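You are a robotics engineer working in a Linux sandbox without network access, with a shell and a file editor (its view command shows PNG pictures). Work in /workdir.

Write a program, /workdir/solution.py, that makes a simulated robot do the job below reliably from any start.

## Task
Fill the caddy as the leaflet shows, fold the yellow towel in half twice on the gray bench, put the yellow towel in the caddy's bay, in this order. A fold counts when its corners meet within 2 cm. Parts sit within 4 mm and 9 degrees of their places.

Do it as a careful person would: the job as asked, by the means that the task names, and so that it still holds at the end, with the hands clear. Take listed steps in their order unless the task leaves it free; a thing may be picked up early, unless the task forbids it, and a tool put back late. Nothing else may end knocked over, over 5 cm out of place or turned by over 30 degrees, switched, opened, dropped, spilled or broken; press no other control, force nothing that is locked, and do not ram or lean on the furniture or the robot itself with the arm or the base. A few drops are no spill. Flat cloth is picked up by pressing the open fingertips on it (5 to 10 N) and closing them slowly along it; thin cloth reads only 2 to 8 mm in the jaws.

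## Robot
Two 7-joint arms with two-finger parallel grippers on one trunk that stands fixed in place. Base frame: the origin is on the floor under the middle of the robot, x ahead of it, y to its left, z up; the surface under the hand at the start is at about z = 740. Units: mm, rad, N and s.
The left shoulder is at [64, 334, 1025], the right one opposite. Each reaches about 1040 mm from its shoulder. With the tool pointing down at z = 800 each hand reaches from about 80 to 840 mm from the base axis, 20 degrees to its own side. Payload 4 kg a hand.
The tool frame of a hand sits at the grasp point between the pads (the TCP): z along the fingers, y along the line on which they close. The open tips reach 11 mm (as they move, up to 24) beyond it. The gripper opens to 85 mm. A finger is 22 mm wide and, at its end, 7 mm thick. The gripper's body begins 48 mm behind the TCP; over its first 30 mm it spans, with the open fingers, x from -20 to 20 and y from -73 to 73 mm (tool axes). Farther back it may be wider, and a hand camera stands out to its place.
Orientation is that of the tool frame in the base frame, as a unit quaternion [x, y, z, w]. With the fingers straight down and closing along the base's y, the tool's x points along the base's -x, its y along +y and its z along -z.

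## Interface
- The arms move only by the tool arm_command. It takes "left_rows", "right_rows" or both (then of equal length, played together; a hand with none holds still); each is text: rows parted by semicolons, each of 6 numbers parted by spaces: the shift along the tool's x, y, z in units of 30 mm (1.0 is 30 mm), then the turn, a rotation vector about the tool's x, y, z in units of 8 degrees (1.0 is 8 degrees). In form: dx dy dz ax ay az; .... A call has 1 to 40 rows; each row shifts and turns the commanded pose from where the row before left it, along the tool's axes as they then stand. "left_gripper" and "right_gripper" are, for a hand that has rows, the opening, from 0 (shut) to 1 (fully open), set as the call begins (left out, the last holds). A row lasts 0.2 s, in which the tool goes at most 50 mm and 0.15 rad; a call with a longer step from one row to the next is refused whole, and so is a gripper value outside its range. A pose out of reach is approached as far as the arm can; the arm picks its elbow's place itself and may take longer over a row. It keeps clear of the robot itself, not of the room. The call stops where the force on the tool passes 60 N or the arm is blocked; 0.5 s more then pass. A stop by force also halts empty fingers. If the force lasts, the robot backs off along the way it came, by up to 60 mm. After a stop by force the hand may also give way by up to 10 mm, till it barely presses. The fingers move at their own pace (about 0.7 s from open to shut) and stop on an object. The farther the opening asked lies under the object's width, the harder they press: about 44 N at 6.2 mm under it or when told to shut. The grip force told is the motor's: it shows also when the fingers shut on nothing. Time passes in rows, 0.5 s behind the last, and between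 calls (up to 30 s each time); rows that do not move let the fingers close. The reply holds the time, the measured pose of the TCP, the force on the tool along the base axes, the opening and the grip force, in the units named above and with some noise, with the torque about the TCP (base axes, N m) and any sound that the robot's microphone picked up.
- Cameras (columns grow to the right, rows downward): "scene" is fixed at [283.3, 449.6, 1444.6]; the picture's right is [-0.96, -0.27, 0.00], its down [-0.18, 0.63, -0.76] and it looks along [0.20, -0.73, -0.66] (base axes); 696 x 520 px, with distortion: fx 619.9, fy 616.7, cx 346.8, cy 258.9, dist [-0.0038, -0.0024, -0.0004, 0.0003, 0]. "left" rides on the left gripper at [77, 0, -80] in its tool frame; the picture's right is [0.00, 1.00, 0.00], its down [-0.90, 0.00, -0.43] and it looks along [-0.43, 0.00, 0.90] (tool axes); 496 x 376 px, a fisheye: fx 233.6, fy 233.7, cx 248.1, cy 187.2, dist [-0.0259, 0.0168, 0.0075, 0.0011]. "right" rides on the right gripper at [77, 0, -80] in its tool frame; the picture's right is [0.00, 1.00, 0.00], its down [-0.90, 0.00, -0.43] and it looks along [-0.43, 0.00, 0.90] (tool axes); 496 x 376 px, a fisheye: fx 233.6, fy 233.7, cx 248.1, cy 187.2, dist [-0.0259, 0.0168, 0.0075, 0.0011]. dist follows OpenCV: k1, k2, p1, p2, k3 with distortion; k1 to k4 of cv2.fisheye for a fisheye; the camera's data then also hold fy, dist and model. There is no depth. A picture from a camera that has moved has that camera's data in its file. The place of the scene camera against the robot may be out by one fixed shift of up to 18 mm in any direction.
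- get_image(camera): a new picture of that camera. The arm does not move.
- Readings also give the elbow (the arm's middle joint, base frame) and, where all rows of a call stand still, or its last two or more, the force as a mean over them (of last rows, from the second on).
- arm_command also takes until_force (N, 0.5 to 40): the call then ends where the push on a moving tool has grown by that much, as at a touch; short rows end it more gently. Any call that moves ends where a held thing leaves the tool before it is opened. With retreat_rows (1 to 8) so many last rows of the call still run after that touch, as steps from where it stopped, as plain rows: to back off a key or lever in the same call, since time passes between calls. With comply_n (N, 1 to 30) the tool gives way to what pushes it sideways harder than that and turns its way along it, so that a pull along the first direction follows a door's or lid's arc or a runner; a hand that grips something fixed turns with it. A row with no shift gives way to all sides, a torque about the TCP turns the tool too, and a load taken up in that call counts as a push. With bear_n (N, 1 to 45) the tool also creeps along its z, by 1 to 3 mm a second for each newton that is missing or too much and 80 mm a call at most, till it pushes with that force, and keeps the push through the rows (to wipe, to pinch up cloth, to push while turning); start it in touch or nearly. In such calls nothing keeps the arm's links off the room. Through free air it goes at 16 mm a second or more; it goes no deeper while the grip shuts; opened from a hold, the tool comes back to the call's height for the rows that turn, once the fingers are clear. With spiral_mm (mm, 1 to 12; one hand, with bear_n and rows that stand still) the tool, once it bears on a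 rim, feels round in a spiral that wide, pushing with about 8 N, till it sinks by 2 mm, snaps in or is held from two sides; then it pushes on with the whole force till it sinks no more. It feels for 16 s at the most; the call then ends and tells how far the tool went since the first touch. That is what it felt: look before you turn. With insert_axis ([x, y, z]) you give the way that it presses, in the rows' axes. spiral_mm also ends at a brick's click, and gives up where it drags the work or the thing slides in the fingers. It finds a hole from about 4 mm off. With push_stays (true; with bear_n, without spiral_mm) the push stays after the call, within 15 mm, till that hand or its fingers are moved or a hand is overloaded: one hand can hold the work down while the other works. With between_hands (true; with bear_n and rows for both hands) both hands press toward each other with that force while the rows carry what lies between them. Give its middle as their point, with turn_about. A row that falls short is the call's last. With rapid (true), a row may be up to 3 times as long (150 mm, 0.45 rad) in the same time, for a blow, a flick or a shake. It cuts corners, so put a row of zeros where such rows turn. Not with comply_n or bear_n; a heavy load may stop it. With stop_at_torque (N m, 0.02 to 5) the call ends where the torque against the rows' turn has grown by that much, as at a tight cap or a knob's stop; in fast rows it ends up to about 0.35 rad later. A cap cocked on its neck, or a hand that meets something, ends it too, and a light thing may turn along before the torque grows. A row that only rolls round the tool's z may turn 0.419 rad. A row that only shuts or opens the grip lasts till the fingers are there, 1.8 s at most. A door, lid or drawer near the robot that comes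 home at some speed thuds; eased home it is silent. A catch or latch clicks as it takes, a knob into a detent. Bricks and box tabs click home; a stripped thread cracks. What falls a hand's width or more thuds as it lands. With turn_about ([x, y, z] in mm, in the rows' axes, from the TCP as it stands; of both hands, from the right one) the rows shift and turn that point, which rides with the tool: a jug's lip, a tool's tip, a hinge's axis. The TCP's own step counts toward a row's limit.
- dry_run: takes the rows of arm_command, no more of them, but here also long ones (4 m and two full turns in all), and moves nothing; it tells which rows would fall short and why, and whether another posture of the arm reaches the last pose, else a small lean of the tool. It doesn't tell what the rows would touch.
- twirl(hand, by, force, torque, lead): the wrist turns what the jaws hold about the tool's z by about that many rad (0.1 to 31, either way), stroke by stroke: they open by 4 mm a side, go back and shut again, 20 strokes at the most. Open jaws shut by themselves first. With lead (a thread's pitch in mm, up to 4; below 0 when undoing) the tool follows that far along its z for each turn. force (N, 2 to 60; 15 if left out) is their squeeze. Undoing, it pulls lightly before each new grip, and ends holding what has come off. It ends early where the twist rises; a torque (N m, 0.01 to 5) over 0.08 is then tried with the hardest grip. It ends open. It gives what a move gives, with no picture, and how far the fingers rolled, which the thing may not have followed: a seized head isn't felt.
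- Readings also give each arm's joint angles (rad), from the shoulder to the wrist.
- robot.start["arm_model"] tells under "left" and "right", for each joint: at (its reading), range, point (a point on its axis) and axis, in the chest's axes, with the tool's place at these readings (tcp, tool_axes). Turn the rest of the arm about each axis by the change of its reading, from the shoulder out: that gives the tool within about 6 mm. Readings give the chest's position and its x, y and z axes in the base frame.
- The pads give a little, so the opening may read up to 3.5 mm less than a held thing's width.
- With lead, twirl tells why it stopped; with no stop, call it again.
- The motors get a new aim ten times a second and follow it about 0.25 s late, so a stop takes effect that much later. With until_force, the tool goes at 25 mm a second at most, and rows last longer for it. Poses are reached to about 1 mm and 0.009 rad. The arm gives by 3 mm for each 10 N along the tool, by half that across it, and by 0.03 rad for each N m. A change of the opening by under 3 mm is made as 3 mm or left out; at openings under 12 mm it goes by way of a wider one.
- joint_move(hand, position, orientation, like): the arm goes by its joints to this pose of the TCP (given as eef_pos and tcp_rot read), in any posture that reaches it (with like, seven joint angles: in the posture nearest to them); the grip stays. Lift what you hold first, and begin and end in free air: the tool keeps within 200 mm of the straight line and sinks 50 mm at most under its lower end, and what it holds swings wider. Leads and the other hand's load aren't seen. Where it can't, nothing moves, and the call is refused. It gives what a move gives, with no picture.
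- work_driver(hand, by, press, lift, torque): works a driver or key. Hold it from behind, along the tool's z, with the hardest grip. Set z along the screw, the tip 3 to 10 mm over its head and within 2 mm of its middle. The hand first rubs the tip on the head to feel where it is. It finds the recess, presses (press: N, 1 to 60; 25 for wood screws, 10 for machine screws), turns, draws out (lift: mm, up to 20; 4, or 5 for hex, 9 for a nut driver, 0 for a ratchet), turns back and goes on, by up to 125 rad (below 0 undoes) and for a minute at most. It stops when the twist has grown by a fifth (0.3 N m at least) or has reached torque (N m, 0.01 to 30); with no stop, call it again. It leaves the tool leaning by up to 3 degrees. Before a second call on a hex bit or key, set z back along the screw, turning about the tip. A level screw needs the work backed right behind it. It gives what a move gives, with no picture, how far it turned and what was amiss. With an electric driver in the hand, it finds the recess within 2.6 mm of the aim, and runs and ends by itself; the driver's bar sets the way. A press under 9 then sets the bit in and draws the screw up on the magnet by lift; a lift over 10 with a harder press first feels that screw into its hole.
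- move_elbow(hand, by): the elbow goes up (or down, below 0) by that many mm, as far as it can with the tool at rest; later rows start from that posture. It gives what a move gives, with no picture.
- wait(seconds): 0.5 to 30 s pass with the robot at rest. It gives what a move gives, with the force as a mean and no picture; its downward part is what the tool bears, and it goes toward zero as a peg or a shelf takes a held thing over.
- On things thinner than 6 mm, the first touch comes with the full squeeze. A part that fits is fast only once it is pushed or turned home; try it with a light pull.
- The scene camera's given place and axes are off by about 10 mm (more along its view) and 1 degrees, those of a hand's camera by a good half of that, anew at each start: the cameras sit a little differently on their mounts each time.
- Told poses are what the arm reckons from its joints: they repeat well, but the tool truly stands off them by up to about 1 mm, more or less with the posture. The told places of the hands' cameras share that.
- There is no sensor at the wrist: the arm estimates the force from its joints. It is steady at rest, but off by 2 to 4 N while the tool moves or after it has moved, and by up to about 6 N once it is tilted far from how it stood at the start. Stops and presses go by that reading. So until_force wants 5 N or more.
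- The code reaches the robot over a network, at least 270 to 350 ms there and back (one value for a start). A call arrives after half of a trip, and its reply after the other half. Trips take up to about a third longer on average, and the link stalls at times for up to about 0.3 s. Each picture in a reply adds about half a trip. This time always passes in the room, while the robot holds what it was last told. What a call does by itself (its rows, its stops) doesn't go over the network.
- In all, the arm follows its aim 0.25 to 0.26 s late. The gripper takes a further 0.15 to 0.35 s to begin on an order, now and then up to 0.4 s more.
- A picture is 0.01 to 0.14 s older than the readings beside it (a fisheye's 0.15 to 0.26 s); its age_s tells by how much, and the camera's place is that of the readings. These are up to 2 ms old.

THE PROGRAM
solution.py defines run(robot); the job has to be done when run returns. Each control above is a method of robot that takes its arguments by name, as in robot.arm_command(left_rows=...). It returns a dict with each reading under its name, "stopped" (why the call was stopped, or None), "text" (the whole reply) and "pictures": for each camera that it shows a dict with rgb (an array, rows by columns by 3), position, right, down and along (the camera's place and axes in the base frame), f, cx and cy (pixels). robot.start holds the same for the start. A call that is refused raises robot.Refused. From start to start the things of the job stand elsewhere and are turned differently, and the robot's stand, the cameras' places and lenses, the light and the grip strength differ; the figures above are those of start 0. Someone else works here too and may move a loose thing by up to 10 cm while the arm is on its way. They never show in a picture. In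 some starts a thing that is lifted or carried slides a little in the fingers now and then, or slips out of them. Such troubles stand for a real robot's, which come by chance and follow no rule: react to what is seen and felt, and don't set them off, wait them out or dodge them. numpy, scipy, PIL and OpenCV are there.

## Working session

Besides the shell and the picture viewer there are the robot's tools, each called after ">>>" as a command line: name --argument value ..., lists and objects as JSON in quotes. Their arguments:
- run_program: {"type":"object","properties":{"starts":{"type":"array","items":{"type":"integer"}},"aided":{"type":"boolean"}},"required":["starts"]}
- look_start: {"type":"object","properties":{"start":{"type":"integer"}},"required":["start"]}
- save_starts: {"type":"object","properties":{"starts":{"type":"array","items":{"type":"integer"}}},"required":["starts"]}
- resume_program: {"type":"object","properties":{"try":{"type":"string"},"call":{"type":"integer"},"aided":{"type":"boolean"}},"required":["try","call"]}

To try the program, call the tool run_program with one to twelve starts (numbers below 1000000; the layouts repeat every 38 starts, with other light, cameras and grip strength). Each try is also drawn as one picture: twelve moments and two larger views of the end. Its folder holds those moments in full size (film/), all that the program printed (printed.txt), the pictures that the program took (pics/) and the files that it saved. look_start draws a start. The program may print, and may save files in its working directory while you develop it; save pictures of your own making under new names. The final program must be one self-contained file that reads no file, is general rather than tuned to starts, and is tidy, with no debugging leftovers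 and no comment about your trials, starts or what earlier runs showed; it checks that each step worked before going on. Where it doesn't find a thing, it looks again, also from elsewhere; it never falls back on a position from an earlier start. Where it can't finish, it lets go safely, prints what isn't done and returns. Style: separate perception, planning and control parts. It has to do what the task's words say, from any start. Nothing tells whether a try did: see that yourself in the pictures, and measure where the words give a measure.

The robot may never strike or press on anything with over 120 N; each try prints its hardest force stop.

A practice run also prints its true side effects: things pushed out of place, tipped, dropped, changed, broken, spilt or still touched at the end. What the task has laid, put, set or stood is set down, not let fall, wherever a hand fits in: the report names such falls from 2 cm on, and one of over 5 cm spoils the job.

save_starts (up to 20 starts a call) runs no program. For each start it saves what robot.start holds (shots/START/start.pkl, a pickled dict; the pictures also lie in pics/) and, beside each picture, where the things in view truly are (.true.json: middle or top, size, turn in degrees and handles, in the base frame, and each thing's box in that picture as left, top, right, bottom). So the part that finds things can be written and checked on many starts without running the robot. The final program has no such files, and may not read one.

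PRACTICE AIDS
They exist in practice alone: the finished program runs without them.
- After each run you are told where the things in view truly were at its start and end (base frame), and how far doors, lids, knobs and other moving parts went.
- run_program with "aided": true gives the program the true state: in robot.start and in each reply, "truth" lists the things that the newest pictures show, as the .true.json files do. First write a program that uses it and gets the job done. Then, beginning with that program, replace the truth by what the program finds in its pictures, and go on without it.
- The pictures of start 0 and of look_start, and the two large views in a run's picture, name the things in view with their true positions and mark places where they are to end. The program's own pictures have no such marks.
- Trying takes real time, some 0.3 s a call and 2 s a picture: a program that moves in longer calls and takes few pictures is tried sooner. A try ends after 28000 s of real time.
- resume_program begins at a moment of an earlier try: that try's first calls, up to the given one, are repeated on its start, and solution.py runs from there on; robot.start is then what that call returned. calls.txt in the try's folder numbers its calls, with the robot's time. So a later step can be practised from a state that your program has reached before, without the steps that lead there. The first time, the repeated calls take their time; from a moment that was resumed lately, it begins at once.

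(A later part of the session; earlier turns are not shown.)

```bash
cd /workdir; cat src/90_dev.py; ls exp; cat exp/_th.py; cat exp/lab5.py; cat exp/full.py; cat exp/_fh.py; cat lg.sh; cat tmp/ol.py; cat tmp/mv.py
```

```text
import builtins, os, time, pickle, json
np.set_printoptions(precision=1, suppress=True, linewidth=170)
_log = open('log.txt', 'w')
def log(*a): builtins.print(*a, file=_log, flush=True)
try: START = int(os.getcwd().split('start')[-1])
except ValueError: START = -1
class Spy:
    """wraps the robot: logs calls, keeps truth"""
    def __init__(s, robot):
        s.r = robot; s.start = robot.start; s.Refused = robot.Refused; s.t0 = time.time(); s.n = 0
        s.truth = {}; s.rec = []; s.trace = []; s.last = robot.start; s.note(robot.start)
    def note(s, r):
        for t in r.get('truth') or []: s.truth[t['name']] = t
    def __getattr__(s, name):
        f = getattr(s.r, name)
        def g(**kw):
            r = f(**kw); s.n += 1; s.note(r)
            if name == 'get_image':
                log(f"#{s.n} img {kw['camera']}")
                s.rec.append(dict(n=s.n, camera=kw['camera'], truth=r.get('truth'), reading={k: v for k, v in s.last.items() if k not in ('pictures', 'text', 'truth', 'arm_model')}))
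                pickle.dump(s.rec, open('rec.pkl', 'wb'))
            elif name != 'dry_run':
                s.last = r
                if 'yellow towel' in s.truth: s.trace.append(dict(n=s.n, t=r['time'], C=np.array(s.truth['yellow towel']['own_corners'], float), **{h: (np.array(r[h + '_eef_pos']), np.array(r[h + '_tcp_rot']), r[h + '_width']) for h in ('left', 'right')})); pickle.dump(s.trace, open('trace.pkl', 'wb'))
                hs = [h for h in ('left', 'right') if h + '_rows' in kw or kw.get('hand') == h]
                opts = {k: (round(v, 2) if isinstance(v, float) else v) for k, v in kw.items() if 'rows' not in k and k not in ('position', 'orientation', 'like', 'hand')}
                if 'out of reach' in r['text'] or 'fell short' in r['text']: log('!! SHORT', [l[:160] for l in r['text'].split('\n') if 'reach' in l or 'short' in l][:1])
                extra = [l for l in r['text'].split('\n') if l and l.split(':')[0] not in r and not l.startswith('truth')]
                log(f"  #{s.n} {name[:5]} t{r['time']} r{time.time()-s.t0:.0f}", *[f"{h[0]}{np.array(r[h+'_eef_pos'])} F{np.array(r[h+'_wrist_force'])} w{r[h+'_width']}/{r[h+'_finger_force']:.0f} q{np.array(r[h+'_joint angles'])[2:]}" for h in hs], opts or '', (r['stopped'] or '')[:75], *extra)
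            return r
        return g
    def at(s, name):
        t = s.truth[name]; return np.array(t.get('centre', t.get('top')), float)
def for_cam(c, R): return Pose(np.array(c, float) - R @ CAMERA_AT, R)
def wrapm(cls, name, after):
    f = getattr(cls, name)
    def g(self, *a, **k):
        r = f(self, *a, **k); after(self, r, *a, **k); return r
    setattr(cls, name, g)
_fh.py
_par.py
_th.py
_tw.py
data1.py
fill.py
full.py
lab1.py
lab2.py
lab3.py
lab4.py
lab5.py
prof.py
q.py
q_trials.py
steps.py
t1.py
t10.py
t11.py
t2.py
t3.py
t4.py
t5.py
t6.py
t7.py
t8.py
t9.py
tr.py
tw.py
def print(*a): log('!!', *a); builtins.print(*a)
def corners(spy): return np.array(spy.truth['yellow towel']['own_corners'], float)
def spread(spy):
    C = corners(spy); return round(max(distance(a, b) for a in C for b in C))
def I(a): return str(np.round(a).astype(int).tolist()).replace(', ', ',')
class Enough(Exception): pass
def towel_hook(spy, limit=99, until=9999):
    count = [0]
    def before(name):
        f = getattr(Folder, name)
        def g(self, *a, **k):
            count[0] += 1
            if count[0] > limit or spy.last['time'] > until: raise Enough()
            log('!! STEP', name, f'#{spy.n} t{spy.last["time"]}'); return f(self, *a, **k)
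        setattr(Folder, name, g)
    for n in ('fetch', 'open_out', 'lay_anew', 'fold_sheet', 'fold_strip', 'stow'): before(n)
    def looked(self, o, *a, **k):
        sc = self.scene
        pickle.dump(dict(bench=sc.bench, frames=[(f.p, f.R) for f in (sc.caddy, sc.board, sc.leaflet)], mount=self.right.mount), open('scene.pkl', 'wb'))
        if 'yellow towel' not in spy.truth: return
        C = corners(spy); p = o.panel(10)
        m = misfit(p, self.sheet, self.folds)
        if m < 5:
            F = Pose(p.middle, rot_z(p.direction)); L = F.local(C)
            pairs = sorted(distance(a, b) for a, b in itertools.combinations(C, 2))
            log(f'!!   panel#{spy.n} f{self.folds} m{m:.2f}', I(p.middle[:2]), round(p.direction), 'L', p.lengths, 'W', p.widths, 'stray', I(p.strays), 'blunt', I(p.blunts), 'C', I(L), I([pairs[:4], pairs[:2], pairs[-1:]][self.folds]))
        else: log(f'!!   look#{spy.n}', f'area {o.area / np.prod(TOWEL):.2f}', 'cut', len(o.cut), 'flaws', I([h.flaw for h in hems(o)]), 'C', I(C - self.site.corner))
    wrapm(Folder, 'look', looked)
    def pinched(self, r, holds, station, *a, **k):
        if 'yellow towel' not in spy.truth: return
        C = corners(spy)
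        log('!!   pinch', *[f"{arm.side[0]} w{arm.width} at{I(self.fingertips(arm)[:2] - self.site.corner[:2])} corner {min(distance(c, arm.pose.apply(FINGERTIPS)) for c in C):.0f}" for arm in holds])
    wrapm(Folder, 'pinch', pinched)
    wrapm(Folder, 'gather', lambda self, r, poses, op, *a: all(self.has_cloth(arm) for arm in poses) or log(f'!!   MISS#{spy.n} op{op}', *[f'{arm.side[0]} w{arm.width} lean{180 - tilt_of(arm.pose):.0f}' for arm in poses]))
    def caught(self, r, arm):
        C = corners(spy); k = np.argmin([distance(c, arm.pose.p) for c in C])
        log(f'!!   caught {arm.side[0]} w{arm.width} L{r:.0f} corner{k}', I(arm.pose.local(C[k])), 'z', I(C[:, 2]))
    wrapm(Folder, 'catch_lowest', caught)
    f = hanging_tip
    def tip(views, top, bite):
        t = f(views, top, bite); C = corners(spy); log('!!   tip', None if t is None else I(t - top), 'true', I(C[C[:, 2].argmin()] - top)); return t
    globals()['hanging_tip'] = tip
def load_scene(rig, run):
    d = pickle.load(open(f'/workdir/runs/{run}/scene.pkl', 'rb')); rig.right.mount = d['mount']
    return Scene(d['bench'], *[Pose(*f) for f in d['frames']])
LIMIT = 520
def run(robot):
    spy = Spy(robot); rig = Rig(spy)
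    def rel(self, tag, direction, pic=False):
        mid = (self.left.pose.apply(FINGERTIPS) + self.right.pose.apply(FINGERTIPS)) / 2
        log(f'!!     {tag}#{spy.n} w{self.left.width}/{self.right.width}', I(Pose(at_height(mid, BENCH_Z), rot_z(direction)).local(corners(spy))))
        if pic: self.left.look()
    def hang(self, tag):
        l, r = self.left.pose.apply(FINGERTIPS), self.right.pose.apply(FINGERTIPS); C = corners(spy) - (l + r) / 2
        o = np.argsort(C[:, 2]); lo = o[:2][np.argsort(-C[o[:2], 1])]; hi = o[2:][np.argsort(-C[o[2:], 1])]
        log(f'!!     {tag}#{spy.n} d{distance(l, r):.0f} w{self.left.width}/{self.right.width} top', I(C[hi]), 'low', I(C[lo]))
    taut = Folder.tauten
    def tauten(self):
        half = taut(self); hang(self, 'taut')
        if START % 2 == 0:
            rig.play({a: [a.aim.shifted(vec(x, 0, 0)) for x in (65, -65, 0)] for a in self.arms}, settle=6, rapid=True); hang(self, 'shaken')
        return half
    Folder.tauten = tauten
    def lay_doubled(self, holds, start, last, length):
        stations = laying(last, length, trail=25)
        self.folds, self.layings = self.folds + 1, 0
        rel(self, 'pinched', start.direction)
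        self.convey(holds, turning(start, stations[0], 0) + stations[:5]); rel(self, 'hang', last.direction)
        self.place = at_height(last.moved(-length / 2).point, BENCH_Z)
        self.lay(holds, stations[6:], 16)
    Folder.lay_doubled = lay_doubled
    neat = Folder.is_neat
    def lab_neat(self, panel, folds): return misfit(panel, self.sheet, folds) < 1.8 if folds else neat(self, panel, 0)
    Folder.is_neat = lab_neat
    own = lambda self: I(Pose(self.right.pose.apply(FINGERTIPS), rot_z(self.right.pose.yaw - 90)).local(corners(spy)))
    unp = Folder.unpleat
    def unpleat(self, holds, stations):
        log(f'!!     held#{spy.n} w{self.right.width}/{self.right.grip_force:.0f}', spread(spy), own(self)); self.right.look()
        unp(self, holds, stations); log(f'!!     unpleated#{spy.n}', spread(spy), own(self))
    Folder.unpleat = unpleat
    wrapm(Folder, 'smooth', lambda self, r, arms, op: log(f'!!   smoothed#{spy.n}', [a.width for a in arms], spread(spy)))
    towel_hook(spy, 30, LIMIT)
    try:
        scene, views = survey(rig); folder = Folder(rig, scene)
        calibrate_camera(rig.right, scene, views); scene.bench = find_bench(views); log('> mount', rig.right.mount.round(2).tolist())
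        folder.fold_and_stow(); print('DONE', spread(spy), I(scene.caddy.local(corners(spy))))
        arm = rig.right
        for k in range(6):
            panel = folder.look(folder.place, 270, 14).panel(scene.caddy.yaw - 90); log('!!   bay L', panel.lengths, 'W', panel.widths, I(panel.strays), I(panel.blunts))
            if spy.last['time'] > LIMIT or spread(spy) > 45 or panel.lengths.mean() < 135: break
            lead = panel.lengths.mean() / 2 - 14 - 78
            holds, start = {arm: Hold(0, 90)}, Station(at_height(panel.middle, FLOOR_Z), panel.direction).moved(lead)
            folder.pinch(holds, start.moved(38), 80, 10, -38)
            folder.unpleat(holds, [start.moved(-10, 50), start.moved(-5, 28, 15), start.moved(0, 10, 15)])
            print('AGAIN', spread(spy), I(scene.caddy.local(corners(spy))))
    except (Trouble, Enough) as t: print('FAILED', t)
job = run
def run(robot):
    spy = Spy(robot); hook(spy); towel_hook(spy, 14, 1300)
    wrapm(Packer, 'fill', lambda s, r: log(f'!! FILLED #{spy.n} t{spy.last["time"]}'))
    try: job(spy)
    except Enough: print('ENOUGH')
    log('!! END spread', spread(spy), f't{spy.last["time"]}')
def hook(spy):
    def err(part, pose):
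        t = spy.truth.get(part.name)
        return f"err{pose.apply(part.middle) - t['centre']} tilt {tilt_of(pose):.1f}/{t['tilt']}" + (f" yaw {wrap(pose.yaw - t['yaw'] - 90, 90):.1f}" if part.turns else '') if t else ''
    def found(tag):
        def after(sc, r, part, *a, **k):
            f = sc.parts.get(part); log('>', tag, part.name, r, f and f'{f.likeness:.2f} ' + err(part, f.pose))
        return after
    for n in ('confirm', 'confirm_in_hole', 'seek'): wrapm(Scene, n, found(n))
    wrapm(Scene, 'finding_in_hole', lambda sc, r, part, v: log('> inhole', part.name, f'{r.likeness:.2f}', err(part, r.pose)))
    wrapm(Scene, 'held_pose', lambda sc, r, part, view, exp: log('> held', 'slid' if distance(r.p, exp.p) > 0.01 else 'same', r.p - exp.p, f'L{likeness(sc.sights(part, [view], view.tool.p), view.tool @ r):.2f}', err(part, view.tool @ r)))
    def cad(sc, r, *a):
        t = spy.truth['green caddy']; log('> caddy', r, np.round(sc.caddy.p[:2], 2).tolist(), f'{sc.caddy.yaw:.2f}', t['centre'], t['yaw'] + 90)
    wrapm(Scene, 'confirm_caddy', cad)
    f = Packer.feel_into_hole
    def lower(self, part, place):
        r = f(self, part, place); log('> lowered', r, self.arm.pose.p - place.p); return r
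    Packer.feel_into_hole = lower
    g = Packer.pick
    def pick(self, part, plan):
        fl = lambda P: f"{wrap(bearing(P.R[:,1])+90):.0f}/{np.degrees(np.arcsin(P.R[2,0])):.0f}"
        log('>> PLAN', part.name, f'{plan.cost:.1f}', (plan.start @ plan.grip.tool).p, fl(plan.start @ plan.grip.tool), '->', (plan.target @ plan.grip.tool).p, fl(plan.target @ plan.grip.tool), plan.grip.opening)
        return g(self, part, plan)
    Packer.pick = pick
#!/bin/bash
# lg.sh RUN [pattern]: summary lines of a run's log
d=$(ls -d /workdir/runs/$1* | head -${3:-9}); for r in $d; do echo "== ${r##*/}"; grep -- "${2:-^!!}" $r/log.txt | cut -c1-200; done
import sys; sys.path.insert(0,'/workdir')
from dev import *
import dev
def scene_of(run):
    d=pickle.load(open(f'/workdir/runs/{run}/scene.pkl','rb')); return Scene(d['bench'],*[Pose(*f) for f in d['frames']]),d['mount']
def draw(run,n,th=3,zoom=3):
    sc,m=scene_of(run); v=[v for v in views(run,'right',m) if v.n==n][0]; o=find_towel([v],sc,th)
    C=np.array(v.truth['yellow towel']['own_corners'],float); px=v.project(at_height(o.middle,740)); x0,y0=int(np.clip(px[0]-120,0,256)),int(np.clip(px[1]-110,0,156))
    im=cv2.resize(u8(v.rgb)[y0:y0+220,x0:x0+240],None,fx=zoom,fy=zoom,interpolation=cv2.INTER_CUBIC); raw=im.copy()
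    f=lambda p:np.int32((v.project(p)-(x0,y0)+0.5)*zoom)
    cv2.polylines(im,[f(o.border+th*UP)],True,(255,0,0),1)
    for c in f(C): cv2.circle(im,tuple(c.tolist()),3,(0,0,255),-1)
    t=is_towel(v,sc)[y0:y0+220,x0:x0+240]; t=cv2.resize(np.uint8(127*(t+1)),None,fx=zoom,fy=zoom,interpolation=cv2.INTER_NEAREST)
    g=v.rgb[y0:y0+220,x0:x0+240]; d=cv2.resize(u8((g[...,1]-g[...,2])*6+40),None,fx=zoom,fy=zoom)
    return [im,cv2.merge([t]*3),cv2.merge([d]*3)]
if __name__=='__main__':
    ims=[]
    for a in sys.argv[1:]:
        r,n=a.split(':'); ims+=draw(r,int(n),zoom=2)
    show(ims,3,1.0,['']*len(ims))
import sys; sys.path.insert(0,'/workdir')
from dev import *
# mv.py cols scale run:slice ...
ims=[];L=[]
for a in sys.argv[3:]:
    run,ns=a.split(':',1); V=views(run)
    V=eval('V['+ns+']') if ':' in ns else [v for v in V if v.n in eval(ns+',')]
    ims+=[v.rgb for v in V]; L+=[f'{run[4:]} {v.side[0]}{v.n}' for v in V]
show(ims,int(sys.argv[1]),float(sys.argv[2]),L)
```

```bash
cd /workdir; cat src/40_arm.py; cat src/20_view.py
```

```text
# ============================================================================
# Control: the arms
# ============================================================================

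class Trouble(Exception):
    """A step did not work out; the text says which and how."""


class Arm:
    """One arm, its gripper and its camera."""

    def __init__(self, rig, side):
        self.rig, self.side = rig, side
        start = rig.robot.start
        self.reach = Reach(start["arm_model"][side], np.array(start["chest position"], float))
        self.mount = np.zeros(6)
        self.aim = self.pose  # the pose that the motors were last sent to

    def _read(self, name):
        return self.rig.reading[f"{self.side}_{name}"]

    @property
    def pose(self):
        return Pose(self._read("eef_pos"), Rotation.from_quat(self._read("tcp_rot")).as_matrix())

    @property
    def joints(self):
        return np.array(self._read("joint angles"), float)

    @property
    def force(self):
        return np.array(self._read("wrist_force"), float)

    @property
    def width(self):
        return float(self._read("width"))

    @property
    def grip_force(self):
        return float(self._read("finger_force"))

    def holds(self):
        return self.width > 1 and self.grip_force > 5

    def look(self):
        picture = self.rig.robot.get_image(camera=self.side)["pictures"][self.side]
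        return View(picture, self.mount, self.pose, self.width)

    def move(self, *goals, **options):
        """Go through the poses in straight lines; tells why the motion stopped, or None."""
        return self.rig.move({self: goals}, **options)

    def shift(self, shift, **options):
        return self.move(self.aim.shifted(shift), **options)

    def hold_still(self, rows=1, opening=None, **options):
        return self.rig.play({self: [self.aim] * rows}, opening, 0, **options)

    def set_opening(self, opening):
        self.hold_still(1, opening)

    def go(self, goal, relief, opening=None, load=None):
        """Go to a pose over everything in the relief, with the points of a load in the tool frame."""
        self.raise_elbow()
        for by_joints in (False, True):
            if by_joints:
                self.move(next(overhead_poses(self.reach, self.pose), self.pose), opening=opening)
                self.regroup(next(overhead_poses(self.reach, goal), goal), goal)
            path = route(self.reach, relief, self.aim, goal, self.joints, max(self.width, opening or 0), load,
                         -1.0 if by_joints else -0.03)
            if path:
                self.run(path, opening)
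            if self.is_at(goal):
                return
        raise Trouble(f"the {self.side} arm cannot get to a pose")

    def raise_elbow(self):
        shoulder_angle = self.reach.posture([self.pose])[0][0, 1]
        sag = self.reach.shoulder[2] + self.reach.upper * np.cos(shoulder_angle) - self._read("elbow")[2]
        if sag > 30:
            self.rig.note(self.rig.robot.move_elbow(hand=self.side, by=float(min(sag, 400))))

    def run(self, path, opening=None):
        stopped = self.rig.play({self: path}, opening)
        if stopped:
            raise Trouble(f"the {self.side} arm was stopped on its way: {stopped}")

    def look_at(self, point, camera, relief, facing=None):
        """A view of a point from about a place, or None if the arm can't get one."""
        pose = vantage(self.reach, relief, point, camera, self.joints, facing)
        if pose is None:
            return None
        self.go(pose, relief)
        return self.look()

    def is_at(self, goal, slack=9.0):
        return self.pose.is_near(goal, slack, 0.06)

    def regroup(self, goal, onward=None):
        """Go to a pose by the joints, ending in a posture that is untwisted there or at an onward pose."""
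        onward = onward or goal
        like = self.reach.follow(between(onward, goal, 12), self.reach.posture([onward])[0][0])[1]
        try:
            self.rig.note(self.rig.robot.joint_move(
                hand=self.side, position=goal.p.tolist(), like=like.tolist(),
                orientation=Rotation.from_matrix(goal.R).as_quat().tolist()))
        except self.rig.robot.Refused as refusal:
            raise Trouble(f"the {self.side} arm cannot reach a pose: {refusal}")


def row_text(start, end):
    step = start.inverse() @ end
    return " ".join(f"{x:.5f}" for x in (*step.p / 30, *Rotation.from_matrix(step.R).as_rotvec(degrees=True) / 8))


class Rig:
    """The link to the robot: turns paths into rows and keeps the newest reading."""

    def __init__(self, robot):
        self.robot, self.reading = robot, robot.start
        self.left, self.right = Arm(self, "left"), Arm(self, "right")

    def other(self, arm):
        return self.left if arm is self.right else self.right

    def note(self, reading):
        """Take in a reading. An aim that its arm has not reached is given up; a near one is nudged toward it."""
        self.reading = reading
        for arm in (self.left, self.right):
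            near = arm.is_at(arm.aim, 3.0)
            arm.aim = between(arm.aim, arm.pose, 4)[0] if near else arm.pose

    def play(self, paths, opening=None, settle=1, **options):
        """Run dense paths of equal length, one pose a row; tells why the motion stopped, or None."""
        paths = {arm: path + path[-1:] * settle for arm, path in paths.items()}
        for first in range(0, len(next(iter(paths.values()))), 40):
            for arm, path in paths.items():
                poses = [path[first - 1] if first else arm.aim] + path[first:first + 40]
                options[f"{arm.side}_rows"] = ";".join(row_text(a, b) for a, b in zip(poses, poses[1:]))
                arm.aim = poses[-1]
                if opening is not None:
                    options[f"{arm.side}_gripper"] = float(np.clip(opening / FULL_OPENING, 0, 1))
            self.note(self.robot.arm_command(**options))
            if self.reading["stopped"]:
                return self.reading["stopped"]
        return None

    def move(self, goals, step=45.0, opening=None, settle=1, **options):
        """Take one or both hands through their poses, in step with each other."""
        paths, poses = {arm: [] for arm in goals}, {arm: arm.aim for arm in goals}
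        for stage in zip(*goals.values()):
            count = max(rows_needed(poses[arm], goal, step) for arm, goal in zip(goals, stage))
            for arm, goal in zip(goals, stage):
                paths[arm] += between(poses[arm], goal, count)
                poses[arm] = goal
        return self.play(paths, opening, settle, **options)


# ============================================================================
# Perception: pictures
# ============================================================================

# Mean and spread of log(red / green), log(blue / green) and log(brightness), against the bench's.
COLOURS = {
    "bench": ((0.0, 0.0, -0.06), (0.03, 0.035, 0.17)),
    "wood": ((0.18, -0.28, 0.0), (0.05, 0.06, 0.28)),
    "shaded wood": ((0.28, -0.45, -0.7), (0.08, 0.08, 0.3)),
    "green": ((-0.36, -0.19, -0.35), (0.09, 0.07, 0.4)),
    "yellow": ((0.16, -0.68, -0.15), (0.08, 0.17, 0.35)),
    "red": ((0.93, -0.16, -0.55), (0.17, 0.08, 0.32)),
    "orange": ((0.54, -0.33, -0.37), (0.09, 0.07, 0.27)),
    "blue": ((-0.3, 0.42, -0.33), (0.13, 0.1, 0.33)),
    "bamboo": ((0.17, -0.35, -0.15), (0.065, 0.07, 0.35)),
    "brown": ((0.26, -0.17, -0.8), (0.065, 0.09, 0.33)),
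    "black": ((0.07, -0.04, -0.95), (0.055, 0.075, 0.36)),
    "white": ((0.02, -0.01, 0.15), (0.04, 0.045, 0.2)),
}
BACKDROP = ("bench", "wood", "green", "yellow")
WOODS = ("wood", "shaded wood")
DARKS = ("black", "brown", "shaded wood")  # these tint one another
DISTINCT = ("bench", "green", "yellow", "red", "orange", "blue", "brown", "black")


class View:
    """A picture of a hand's fisheye camera, with the camera's place corrected by `mount`."""

    def __init__(self, picture, mount, tool, opening):
        self.rgb = np.asarray(picture["rgb"], np.float32)
        self.focal = vec(picture["f"], picture["fy"])
        self.centre = vec(picture["cx"], picture["cy"])
        self.dist = np.array(picture["dist"], float)
        axes = np.array([picture["right"], picture["down"], picture["along"]], float).T
        self.told = Pose(picture["position"], Rotation.from_matrix(axes).as_matrix())
        self.tool, self.opening = tool, opening
        self._fits, self._tone, self._slopes = {}, None, None
        self.set_mount(mount)

    def set_mount(self, mount):
        self.camera = self.told @ Pose(mount[:3], rot_vector(np.radians(mount[3:])))
        self._margin = 3 if mount.any() else 41
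        self._clear = self._ground = None

    def _stretch(self, angle):
        square, k = angle * angle, self.dist
        return 1 + square * (k[0] + square * (k[1] + square * (k[2] + square * k[3])))

    def project(self, points):
        local = self.camera.local(points)
        off_axis = np.hypot(local[..., 0], local[..., 1]) + 1e-9
        angle = np.minimum(np.arctan2(off_axis, local[..., 2]), 1.5)
        return local[..., :2] * (angle * self._stretch(angle) / off_axis)[..., None] * self.focal + self.centre

    def rays(self, pixels):
        flat = (np.asarray(pixels, float) - self.centre) / self.focal
        radius = angle = np.linalg.norm(flat, axis=-1, keepdims=True) + 1e-9
        for _ in range(6):
            angle = radius / self._stretch(angle)
        return np.concatenate([flat * np.sin(angle) / radius, np.cos(angle)], axis=-1) @ self.camera.R.T

    def on_level(self, pixels, z):
        rays = self.rays(pixels)
        return self.camera.p + rays * (z - self.camera.p[2]) / np.minimum(rays[..., 2:], -0.05)

    def cover(self, shapes, grow=1):
        """Mask of the picture that convex shapes (each a set of points) take up."""
        mask = np.zeros(self.rgb.shape[:2], np.uint8)
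        for points in shapes:
            if len(points) == 8 and np.ptp(points, axis=0).max() > 100:
                points = np.linspace(points[:, None], points[None], 7).reshape(-1, 3)
            fill_hull(mask, self.project(points), 1)
        return cv2.dilate(mask, np.ones((grow, grow), np.uint8)) > 0

    @property
    def clear(self):
        """1 where the picture shows the room, 0 on the hand and outside the lens."""
        if self._clear is None:
            rows, columns = np.indices(self.rgb.shape[:2])
            lens = np.hypot(columns - self.centre[0], rows - self.centre[1]) < 1.04 * self.focal[0]
            hand = self.cover([self.tool.apply(box_corners(*box)) for box in hand_boxes(self.opening)[:9]],
                              self._margin)
            self._clear = (lens & ~hand).astype(np.float32)
        return self._clear

    @property
    def ground(self):
        """For each pixel, where its ray meets the bench's level."""
        if self._ground is None:
            self._ground = self.on_level(np.dstack(np.indices(self.rgb.shape[:2])[::-1]), BENCH_Z)
        return self._ground

    @property
    def tone(self):
        """The picture in the terms of COLOURS."""
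        if self._tone is None:
            red, green, blue = cv2.split(cv2.GaussianBlur(self.rgb, (0, 0), 0.7) + 6)
            light = (red + green + blue) / 3
            tone = np.log(cv2.merge([red / green, blue / green, light]))
            gray = (self.clear > 0) & (light > 80) & (np.maximum(red, green) < 255)
            usual = vec(0.07, -0.13, np.log(170))
            for spread in (0.2, 0.08, 0.05):
                gray &= np.abs(tone[..., :2] - usual[:2]).max(axis=-1) < spread
                if gray.sum() > 200:
                    usual = np.median(tone[gray], axis=0)
            self._tone = tone - usual.astype(np.float32)
        return self._tone

    @property
    def slopes(self):
        """The picture's gradients along its columns and rows."""
        if self._slopes is None:
            self._slopes = np.gradient(cv2.GaussianBlur(self.rgb, (0, 0), 0.9), axis=(1, 0))
        return self._slopes

    def fit(self, colour):
        """Log likelihood of each pixel under one colour."""
        if colour not in self._fits:
            mean, spread = (np.array(values, np.float32) for values in COLOURS[colour])
            miss = (((self.tone - mean) / spread) ** 2).sum(axis=-1)
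            self._fits[colour] = -4.5 * np.log1p(miss / 6) - np.log(spread).sum()
        return self._fits[colour]

    def evidence(self, colour, rivals):
        """From -1 to 1 for each pixel: does it show this colour rather than a rival? 0 where unseen."""
        best = np.max([self.fit(rival) - 1.5 * ({colour, rival} <= set(DARKS)) for rival in rivals if rival != colour],
                      axis=0)
        return np.tanh((self.fit(colour) - np.maximum(best, -1.0)) / 3) * self.clear

    def sample(self, image, points):
        return sample(image, self.project(points))


def sample(image, pixels):
    """Values of an image at pixels (n, m, 2); 0 outside of it."""
    return cv2.remap(image, np.asarray(pixels, np.float32), None, cv2.INTER_LINEAR)


def fill_hull(image, pixels, value):
    hull = cv2.convexHull(np.asarray(pixels, np.float32))
    cv2.fillConvexPoly(image, np.round(hull * 16).astype(np.int32), value, shift=4)


def disc(radius):
    size = 2 * int(radius) + 1
    return cv2.getStructuringElement(cv2.MORPH_ELLIPSE, (size, size))


class Grid:
    """A level raster in some frame; rows run along its x, columns along its y."""

    def __init__(self, x0, x1, y0, y1, step, frame=None):
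        self.step, self.origin = step, vec(x0, y0)
        self.frame = frame or Pose(np.zeros(3))
        self.x, self.y = np.meshgrid(np.arange(x0, x1, step), np.arange(y0, y1, step), indexing="ij")

    def points(self, z):
        return self.frame.apply(np.dstack([self.x, self.y, np.full(self.x.shape, z - self.frame.p[2])]))

    def place(self, row, column, z=BENCH_Z):
        return at_height(self.frame.apply(np.r_[self.origin + self.step * vec(row, column), 0]), z)

    def inside(self, x0, x1, y0, y1):
        return (self.x >= x0) & (self.x <= x1) & (self.y >= y0) & (self.y <= y1)

    def blend(self, views, images, z):
        """The mean of one image for each view, laid on the level z, over the views that see each cell."""
        points, total, weight = self.points(z), 0.0, 1e-3
        for view, image in zip(views, images):
            pixels = view.project(points)
            steep = np.clip(unit(view.camera.p - points)[..., 2], 0, 1) ** 3
            total = total + steep * sample(np.float32(image * view.clear), pixels)
            weight = weight + steep * sample(view.clear, pixels)
        return (total / weight).astype(np.float32)

    def evidence(self, views, colour, z):
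        return self.blend(views, [view.evidence(colour, BACKDROP) for view in views], z)
```

```bash
cd /workdir; ./lg.sh 058 | grep -v "tip \|caught" | cut -c1-190
```

```text
== 058_start42
!!   look#20 area 0.25 cut 0 flaws [189,167] C [[97,79,1],[57,149,22],[191,88,1],[190,-17,1]]
!! STEP open_out #20 t45.8
!!   pinch r w2.9 at[71,54] corner 28
!!   look#54 area 0.39 cut 49 flaws [99,51] C [[280,24,1],[84,188,10],[290,394,44],[131,210,2]]
!!   pinch r w2.1 at[103,190] corner 28
!!     taut#68 d305 w1.3/2.1 top [[0,144,30],[1,-165,27]] low [[-13,-126,-4],[15,-163,-247]]
!!     shaken#69 d305 w1.3/2.1 top [[0,144,31],[1,-165,27]] low [[-13,-126,-3],[41,-164,-243]]
!!   look#75 area 0.52 cut 0 flaws [256,19] C [[62,3,19],[342,4,1],[334,298,38],[280,45,3]]
!! STEP lay_anew #75 t180.3
!!   pinch l w2.1 at[61,39] corner 30 r w2.3 at[325,41] corner 23
!!     taut#84 d272 w2.3/2.3 top [[-27,143,-10],[-3,-149,-18]] low [[-20,109,-187],[32,-130,-267]]
!!     shaken#85 d272 w2.3/2.3 top [[-27,145,-10],[-3,-149,-17]] low [[24,121,-189],[72,-132,-258]]
!!   look#91 area 0.72 cut 0 flaws [37,22] C [[269,289,14],[287,6,3],[33,27,1],[131,281,20]]
!! STEP lay_anew #91 t230.7
!!   pinch l w2.3 at[49,65] corner 31 r w2.3 at[307,40] corner 22
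!!     taut#102 d277 w2.3/2.3 top [[-23,141,-9],[-14,-118,1]] low [[30,117,-221],[49,-45,-175]]
!!     shaken#103 d277 w2.3/2.3 top [[-22,141,-10],[-14,-119,0]] low [[76,112,-209],[106,-77,-161]]
!!   look#109 area 0.66 cut 0 flaws [92,87] C [[137,94,5],[282,52,18],[277,297,5],[93,254,1]]
!! STEP open_out #109 t286.8
!!   pinch r w3.6 at[121,67] corner 18
!!   look#158 area 0.47 cut 49 flaws [216,76] C [[300,-5,4],[113,175,29],[290,394,42],[109,213,1]]
!!   pinch r w2.1 at[117,232] corner 25
!!     taut#166 d267 w1.6/2.1 top [[-1,124,28],[-3,-157,-7]] low [[-33,75,-228],[38,-149,-282]]
!!     shaken#167 d267 w1.6/2.1 top [[-2,124,28],[-3,-158,-7]] low [[2,97,-231],[66,-146,-277]]
!!   look#173 area 0.87 cut 0 flaws [17,24] C [[17,-7,1],[78,272,27],[344,267,4],[305,6,14]]
!! STEP lay_anew #173 t437.4
!!   pinch l w2.1 at[105,258] corner 35 r w2.9 at[54,3] corner 24
!!     taut#184 d268 w2.1/2.9 top [[-20,145,-28],[-5,-151,-16]] low [[-1,170,-252],[20,-104,-247]]
!!     shaken#185 d269 w2.1/2.9 top [[-14,146,-30],[-4,-151,-16]] low [[17,170,-251],[52,-101,-241]]
!!   panel#191 f0 m2.68 [457,154] -7 L [263.9 275.4] W [269.9 304.4] stray [24,11,12,6] blunt [5,8,17,3] C [[127,-139,2],[75,151,13],[-144,143,7],[-105,-128,1]] [219,232,274,295]
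!! STEP lay_anew #191 t484.8
!!   pinch l w2.3 at[87,314] corner 20 r w2.3 at[84,56] corner 20
!!     taut#202 d265 w2.3/2.3 top [[-1,144,-18],[6,-137,-11]] low [[-8,102,-267],[15,-183,-230]]
!!     shaken#203 d266 w2.3/2.3 top [[-1,144,-18],[4,-139,-13]] low [[27,104,-266],[19,-184,-230]]
!!   panel#209 f0 m2.72 [469,116] 13 L [283.9 258.9] W [267.4 311.5] stray [6,12,24,7] blunt [2,2,16,6] C [[-145,-141,1],[-121,154,10],[132,140,3],[78,-133,2]] [224,253,278,296]
!! FAILED 
== 058_start45
!!   look#20 area 0.25 cut 0 flaws [189,166] C [[216,111,3],[167,173,24],[331,69,1],[309,4,8]]
!! STEP open_out #20 t44.4
!!   pinch r w3.2 at[184,149] corner 3
!!   look#57 area 0.49 cut 37 flaws [181,35] C [[103,201,1],[304,0,11],[97,192,1],[292,396,28]]
!!   pinch r w5.1 at[117,198] corner 7
!!     taut#66 d279 w1.6/4.9 top [[0,135,14],[-2,-158,1]] low [[-1,-147,-2],[1,-151,-260]]
!!   look#72 area 0.47 cut 0 flaws [277,43] C [[318,14,18],[52,27,14],[337,4,8],[348,298,8]]
!! STEP lay_anew #72 t167.4
!!   pinch l w1.9 at[81,72] corner 36 r w4.3 at[330,44] corner 19
!!     taut#81 d261 w1.9/3.5 top [[-11,-118,-14],[-13,-140,-13]] low [[-35,120,-33],[26,-99,-242]]
!!   look#87 area 0.37 cut 0 flaws [224,68] C [[282,29,14],[273,300,18],[281,5,4],[71,77,8]]
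!! STEP open_out #87 t213.7
!!   pinch r w3.5 at[105,88] corner 15
!!   look#135 area 0.51 cut 63 flaws [262,32] C [[94,213,11],[290,396,34],[84,183,2],[307,1,21]]
!!   pinch r w2.4 at[103,185] corner 11
!!     taut#145 d305 w1.1/2.4 top [[-1,149,23],[-26,-132,26]] low [[14,-145,-259],[-1,-163,-2]]
!!   look#151 area 0.46 cut 0 flaws [279,36] C [[355,35,1],[316,308,26],[308,17,21],[55,40,22]]
!! STEP lay_anew #151 t361.7
!!   pinch l w1.6 at[64,73] corner 21 r w3.2 at[334,69] corner 36
!!     taut#163 d296 w1.6/3.2 top [[-14,145,-16],[-1,-159,-26]] low [[-14,-120,-32],[37,-138,-216]]
!!   look#169 area 0.28 cut 0 flaws [64,129] C [[274,5,4],[94,30,1],[264,40,9],[287,296,14]]
!! STEP open_out #169 t421.3
!!   pinch r w3.2 at[126,35] corner 15
!!   look#217 area 0.48 cut 49 flaws [265,30] C [[86,191,1],[306,14,26],[93,224,5],[290,391,31]]
!!   pinch r w2.4 at[111,225] corner 15
!!     taut#226 d287 w1.1/2.4 top [[0,133,16],[0,-150,13]] low [[24,138,-265],[11,-142,-282]]
!!   look#232 area 0.68 cut 0 flaws [152,76] C [[37,304,1],[25,12,1],[336,4,10],[326,291,23]]
!! FAILED 
== 058_start46
!!   look#20 area 0.23 cut 0 flaws [201,161] C [[258,26,1],[224,109,17],[349,14,28],[352,-59,1]]
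!! STEP open_out #20 t45.8
!!   pinch r w2.8 at[247,92] corner 33
!!   look#54 area 0.53 cut 93 flaws [39,24] C [[77,169,7],[308,-10,7],[109,203,3],[289,391,34]]
!!   pinch r w2.0 at[98,173] corner 15
!!     taut#62 d304 w0.8/2.0 top [[0,143,20],[-1,-164,9]] low [[72,100,-236],[12,-154,-266]]
!!     shaken#63 d304 w0.8/2.0 top [[1,143,20],[-1,-164,10]] low [[118,82,-219],[58,-156,-259]]
!!   panel#69 f0 m4.26 [585,81] 2 L [256.3 315. ] W [293.7 262.7] stray [15,15,15,4] blunt [2,10,20,4] C [[132,-147,3],[-161,-128,1],[-65,138,1],[154,146,7]] [219,283,293,294]
!! STEP lay_anew #69 t164.5
!!   pinch l w2.0 at[49,54] corner 24 r w2.4 at[317,43] corner 33
!!     taut#80 d277 w2.0/2.4 top [[-16,149,-21],[-7,-142,-30]] low [[11,127,-267],[-18,-157,-251]]
!!     shaken#81 d277 w2.0/2.4 top [[-15,149,-21],[-7,-142,-29]] low [[72,117,-261],[48,-162,-246]]
!!   panel#87 f0 m0.54 [577,80] 2 L [270.  264.5] W [295.7 291.7] stray [5,2,2,2] blunt [1,3,0,2] C [[87,-140,3],[103,150,7],[-135,146,1],[-134,-146,10]] [220,238,291,292]
!! STEP fold_sheet #87 t221.6
!!   pinch l w2.4 at[203,282] corner 66 r w2.4 at[211,15] corner 48
!!     pinched#94 w2.4/2.4 [[47,-140,3],[64,150,4],[-141,147,1],[-138,-149,9]]
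!!     hang#95 w2.4/2.4 [[0,-148,39],[14,143,38],[-15,148,41],[-33,-147,47]]
!!   panel#102 f1 m0.40 [593,57] 28 L [294.8 296.2] W [155.9 154.9] stray [3,2,2,2] blunt [3,2,2,1] C [[-148,76,1],[147,77,1],[148,79,3],[-148,77,11]] [3,10]
!! STEP fold_strip #102 t259.7
!!   pinch l w4.3 at[175,170] corner 136 r w3.2 at[229,66] corner 193
!!     pinched#115 w4.3/3.2 [[-133,80,1],[134,86,1],[134,87,3],[-134,81,12]]
!!     hang#116 w4.1/3.2 [[-7,82,31],[-6,85,30],[6,85,32],[-26,94,64]]
!!   panel#124 f2 m0.94 [539,49] -2 L [151.4 151.7] W [151.6 160.7] stray [10,10,4,3] blunt [2,13,4,3] C [[-81,70,6],[-80,70,3],[-68,75,1],[-63,81,16]] [24]
!! STEP stow #124 t319.1
!!   pinch r w8.0 at[129,118] corner 98
!!     held#133 w8.0/25 20 [[-86,58,-7],[-88,60,-9],[-77,67,-10],[-73,66,4]]
!!     unpleated#141 22 [[-110,68,-67],[-110,69,-69],[-110,71,-71],[-92,75,-59]]
!!   panel#145 f2 m1.38 [722,-313] -3 L [159.5 157.6] W [149.  145.2] stray [5,5,4,7] blunt [8,6,6,6] C [[73,74,11],[74,74,9],[76,73,7],[79,55,19]] [22]
!! DONE 22 [[125,95,11],[126,95,9],[128,94,7],[132,77,19]]
!!   panel#147 f2 m1.06 [722,-313] -3 L [156.6 155.2] W [146.3 142.6] stray [6,4,4,7] blunt [8,6,6,5] C [[73,74,11],[74,74,9],[76,73,7],[79,55,19]] [22]
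!!   bay L [146.3 142.6] W [155.2 156.6] [7,6,4,4] [5,8,6,6]
!!   pinch r w10.4 at[330,-226] corner 92
!!     held#156 w10.4/24 15 [[-62,73,-6],[-62,75,-7],[-62,77,-9],[-50,78,0]]
!!     unpleated#163 18 [[-91,76,-69],[-91,76,-70],[-91,78,-72],[-77,80,-61]]
!! AGAIN 18 [[132,100,10],[132,100,9],[134,100,7],[136,86,18]]
!!   panel#165 f2 m1.11 [726,-306] -6 L [157.  156.3] W [146.7 142.8] stray [5,3,3,5] blunt [6,4,4,3] C [[73,75,10],[73,75,9],[75,75,7],[77,61,18]] [18]
!!   bay L [146.7 142.8] W [156.3 157. ] [5,5,3,3] [3,6,4,4]
!!   pinch r w8.8 at[334,-220] corner 92
!!     held#174 w8.8/22 11 [[-56,76,-6],[-56,78,-7],[-55,79,-9],[-48,79,-1]]
!!     unpleated#181 13 [[-86,74,-69],[-85,76,-70],[-86,77,-71],[-77,76,-62]]
!! AGAIN 13 [[134,100,9],[136,99,8],[137,100,7],[137,91,16]]
!!   panel#183 f2 m1.96 [727,-297] -7 L [156.2 164.6] W [132.4 125.8] stray [3,6,8,8] blunt [5,2,6,12] C [[73,67,9],[75,67,8],[76,68,7],[76,59,16]] [13]
!!   bay L [132.4 125.8] W [164.6 156.2] [8,3,6,8] [12,5,2,6]
== 058_start59
!!   look#20 area 0.20 cut 0 flaws [184,221] C [[217,44,1],[201,127,26],[326,36,1],[277,-47,1]]
!! STEP open_out #20 t45.5
!!   pinch r w2.9 at[218,111] corner 36
!!   look#54 area 0.51 cut 127 flaws [210,49] C [[107,146,6],[300,-9,10],[103,210,1],[291,382,25]]
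!!   pinch r w2.3 at[111,217] corner 25
!!     taut#64 d276 w0.4/2.3 top [[1,126,9],[-1,-154,18]] low [[-9,107,-292],[21,-175,-282]]
!!   panel#72 f0 m4.34 [572,200] 2 L [315.7 312.8] W [291.2 293.5] stray [7,2,6,5] blunt [3,2,3,8] C [[-157,146,5],[-156,-150,1],[151,-142,1],[153,141,13]] [283,296,307,310]
!! STEP lay_anew #72 t170.8
!!   pinch l w2.3 at[54,259] corner 23 r w2.3 at[62,-5] corner 24
!!     taut#83 d269 w2.3/2.3 top [[-5,147,-16],[-1,-151,-17]] low [[20,137,-264],[11,-149,-265]]
!!   panel#91 f0 m0.34 [572,221] 1 L [282.  280.8] W [294.3 295. ] stray [3,3,3,2] blunt [0,1,2,0] C [[114,143,13],[109,-149,4],[-139,-148,11],[-139,147,9]] [248,253,292,295]
!! STEP fold_sheet #91 t218.4
!!   pinch l w2.3 at[191,286] corner 81 r w2.3 at[198,17] corner 78
!!     pinched#100 w2.3/2.3 [[80,144,13],[77,-148,4],[-136,-149,11],[-138,145,9]]
!!     hang#101 w2.3/2.3 [[-2,144,37],[8,-148,36],[-9,-148,43],[-4,145,47]]
!!   panel#107 f1 m0.45 [592,194] 28 L [296.5 294.9] W [156.6 156.2] stray [3,2,1,2] blunt [3,3,1,1] C [[147,76,3],[-149,76,1],[-149,74,12],[145,74,11]] [9,11]
!! STEP fold_strip #107 t260.9
!!   pinch l w2.3 at[174,171] corner 130 r w3.2 at[229,66] corner 190
!!   smoothed#123 [42.4, 42.0] 285
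!!   pinch l w4.0 at[174,170] corner 99 r w3.6 at[229,66] corner 172
!!     pinched#130 w4.0/3.6 [[101,86,3],[-112,82,1],[-95,89,9],[98,83,11]]
!!     hang#131 w4.0/3.6 [[1,85,45],[2,66,20],[-27,92,55],[21,79,49]]
!!   panel#139 f2 m2.97 [557,183] -2 L [173.7 146.6] W [155.9 157.1] stray [20,19,4,1] blunt [1,24,1,1] C [[-59,74,7],[-91,55,2],[-64,79,20],[-51,74,9]] [44]
!! STEP open_out #139 t340.3
!!   pinch r w2.9 at[110,58] corner 110
!!   look#185 area 0.43 cut 110 flaws [124,65] C [[291,391,34],[116,199,9],[310,-10,15],[157,187,1]]
!!   pinch r w2.3 at[136,202] corner 14
!!     taut#193 d292 w1.2/2.3 top [[2,139,19],[-2,-161,3]] low [[29,112,-265],[-20,-160,-281]]
!!   panel#201 f0 m4.08 [573,226] -2 L [313.4 313.6] W [291.5 294.5] stray [4,3,4,4] blunt [3,2,1,6] C [[159,149,9],[145,-143,15],[-158,-149,8],[-154,146,7]] [293,294,303,312]
!! STEP lay_anew #201 t484.6
!!   pinch l w2.3 at[66,296] corner 19 r w2.0 at[54,27] corner 20
!!     taut#212 d274 w2.3/1.6 top [[-11,147,-11],[-3,-149,-14]] low [[5,172,-249],[19,-120,-258]]
!!   panel#220 f0 m0.78 [580,242] -5 L [259.6 282.6] W [294.4 295.8] stray [7,4,3,5] blunt [0,2,5,3] C [[-137,148,1],[-133,-147,1],[124,-147,13],[96,141,7]] [234,257,289,295]
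!! FAILED 
```

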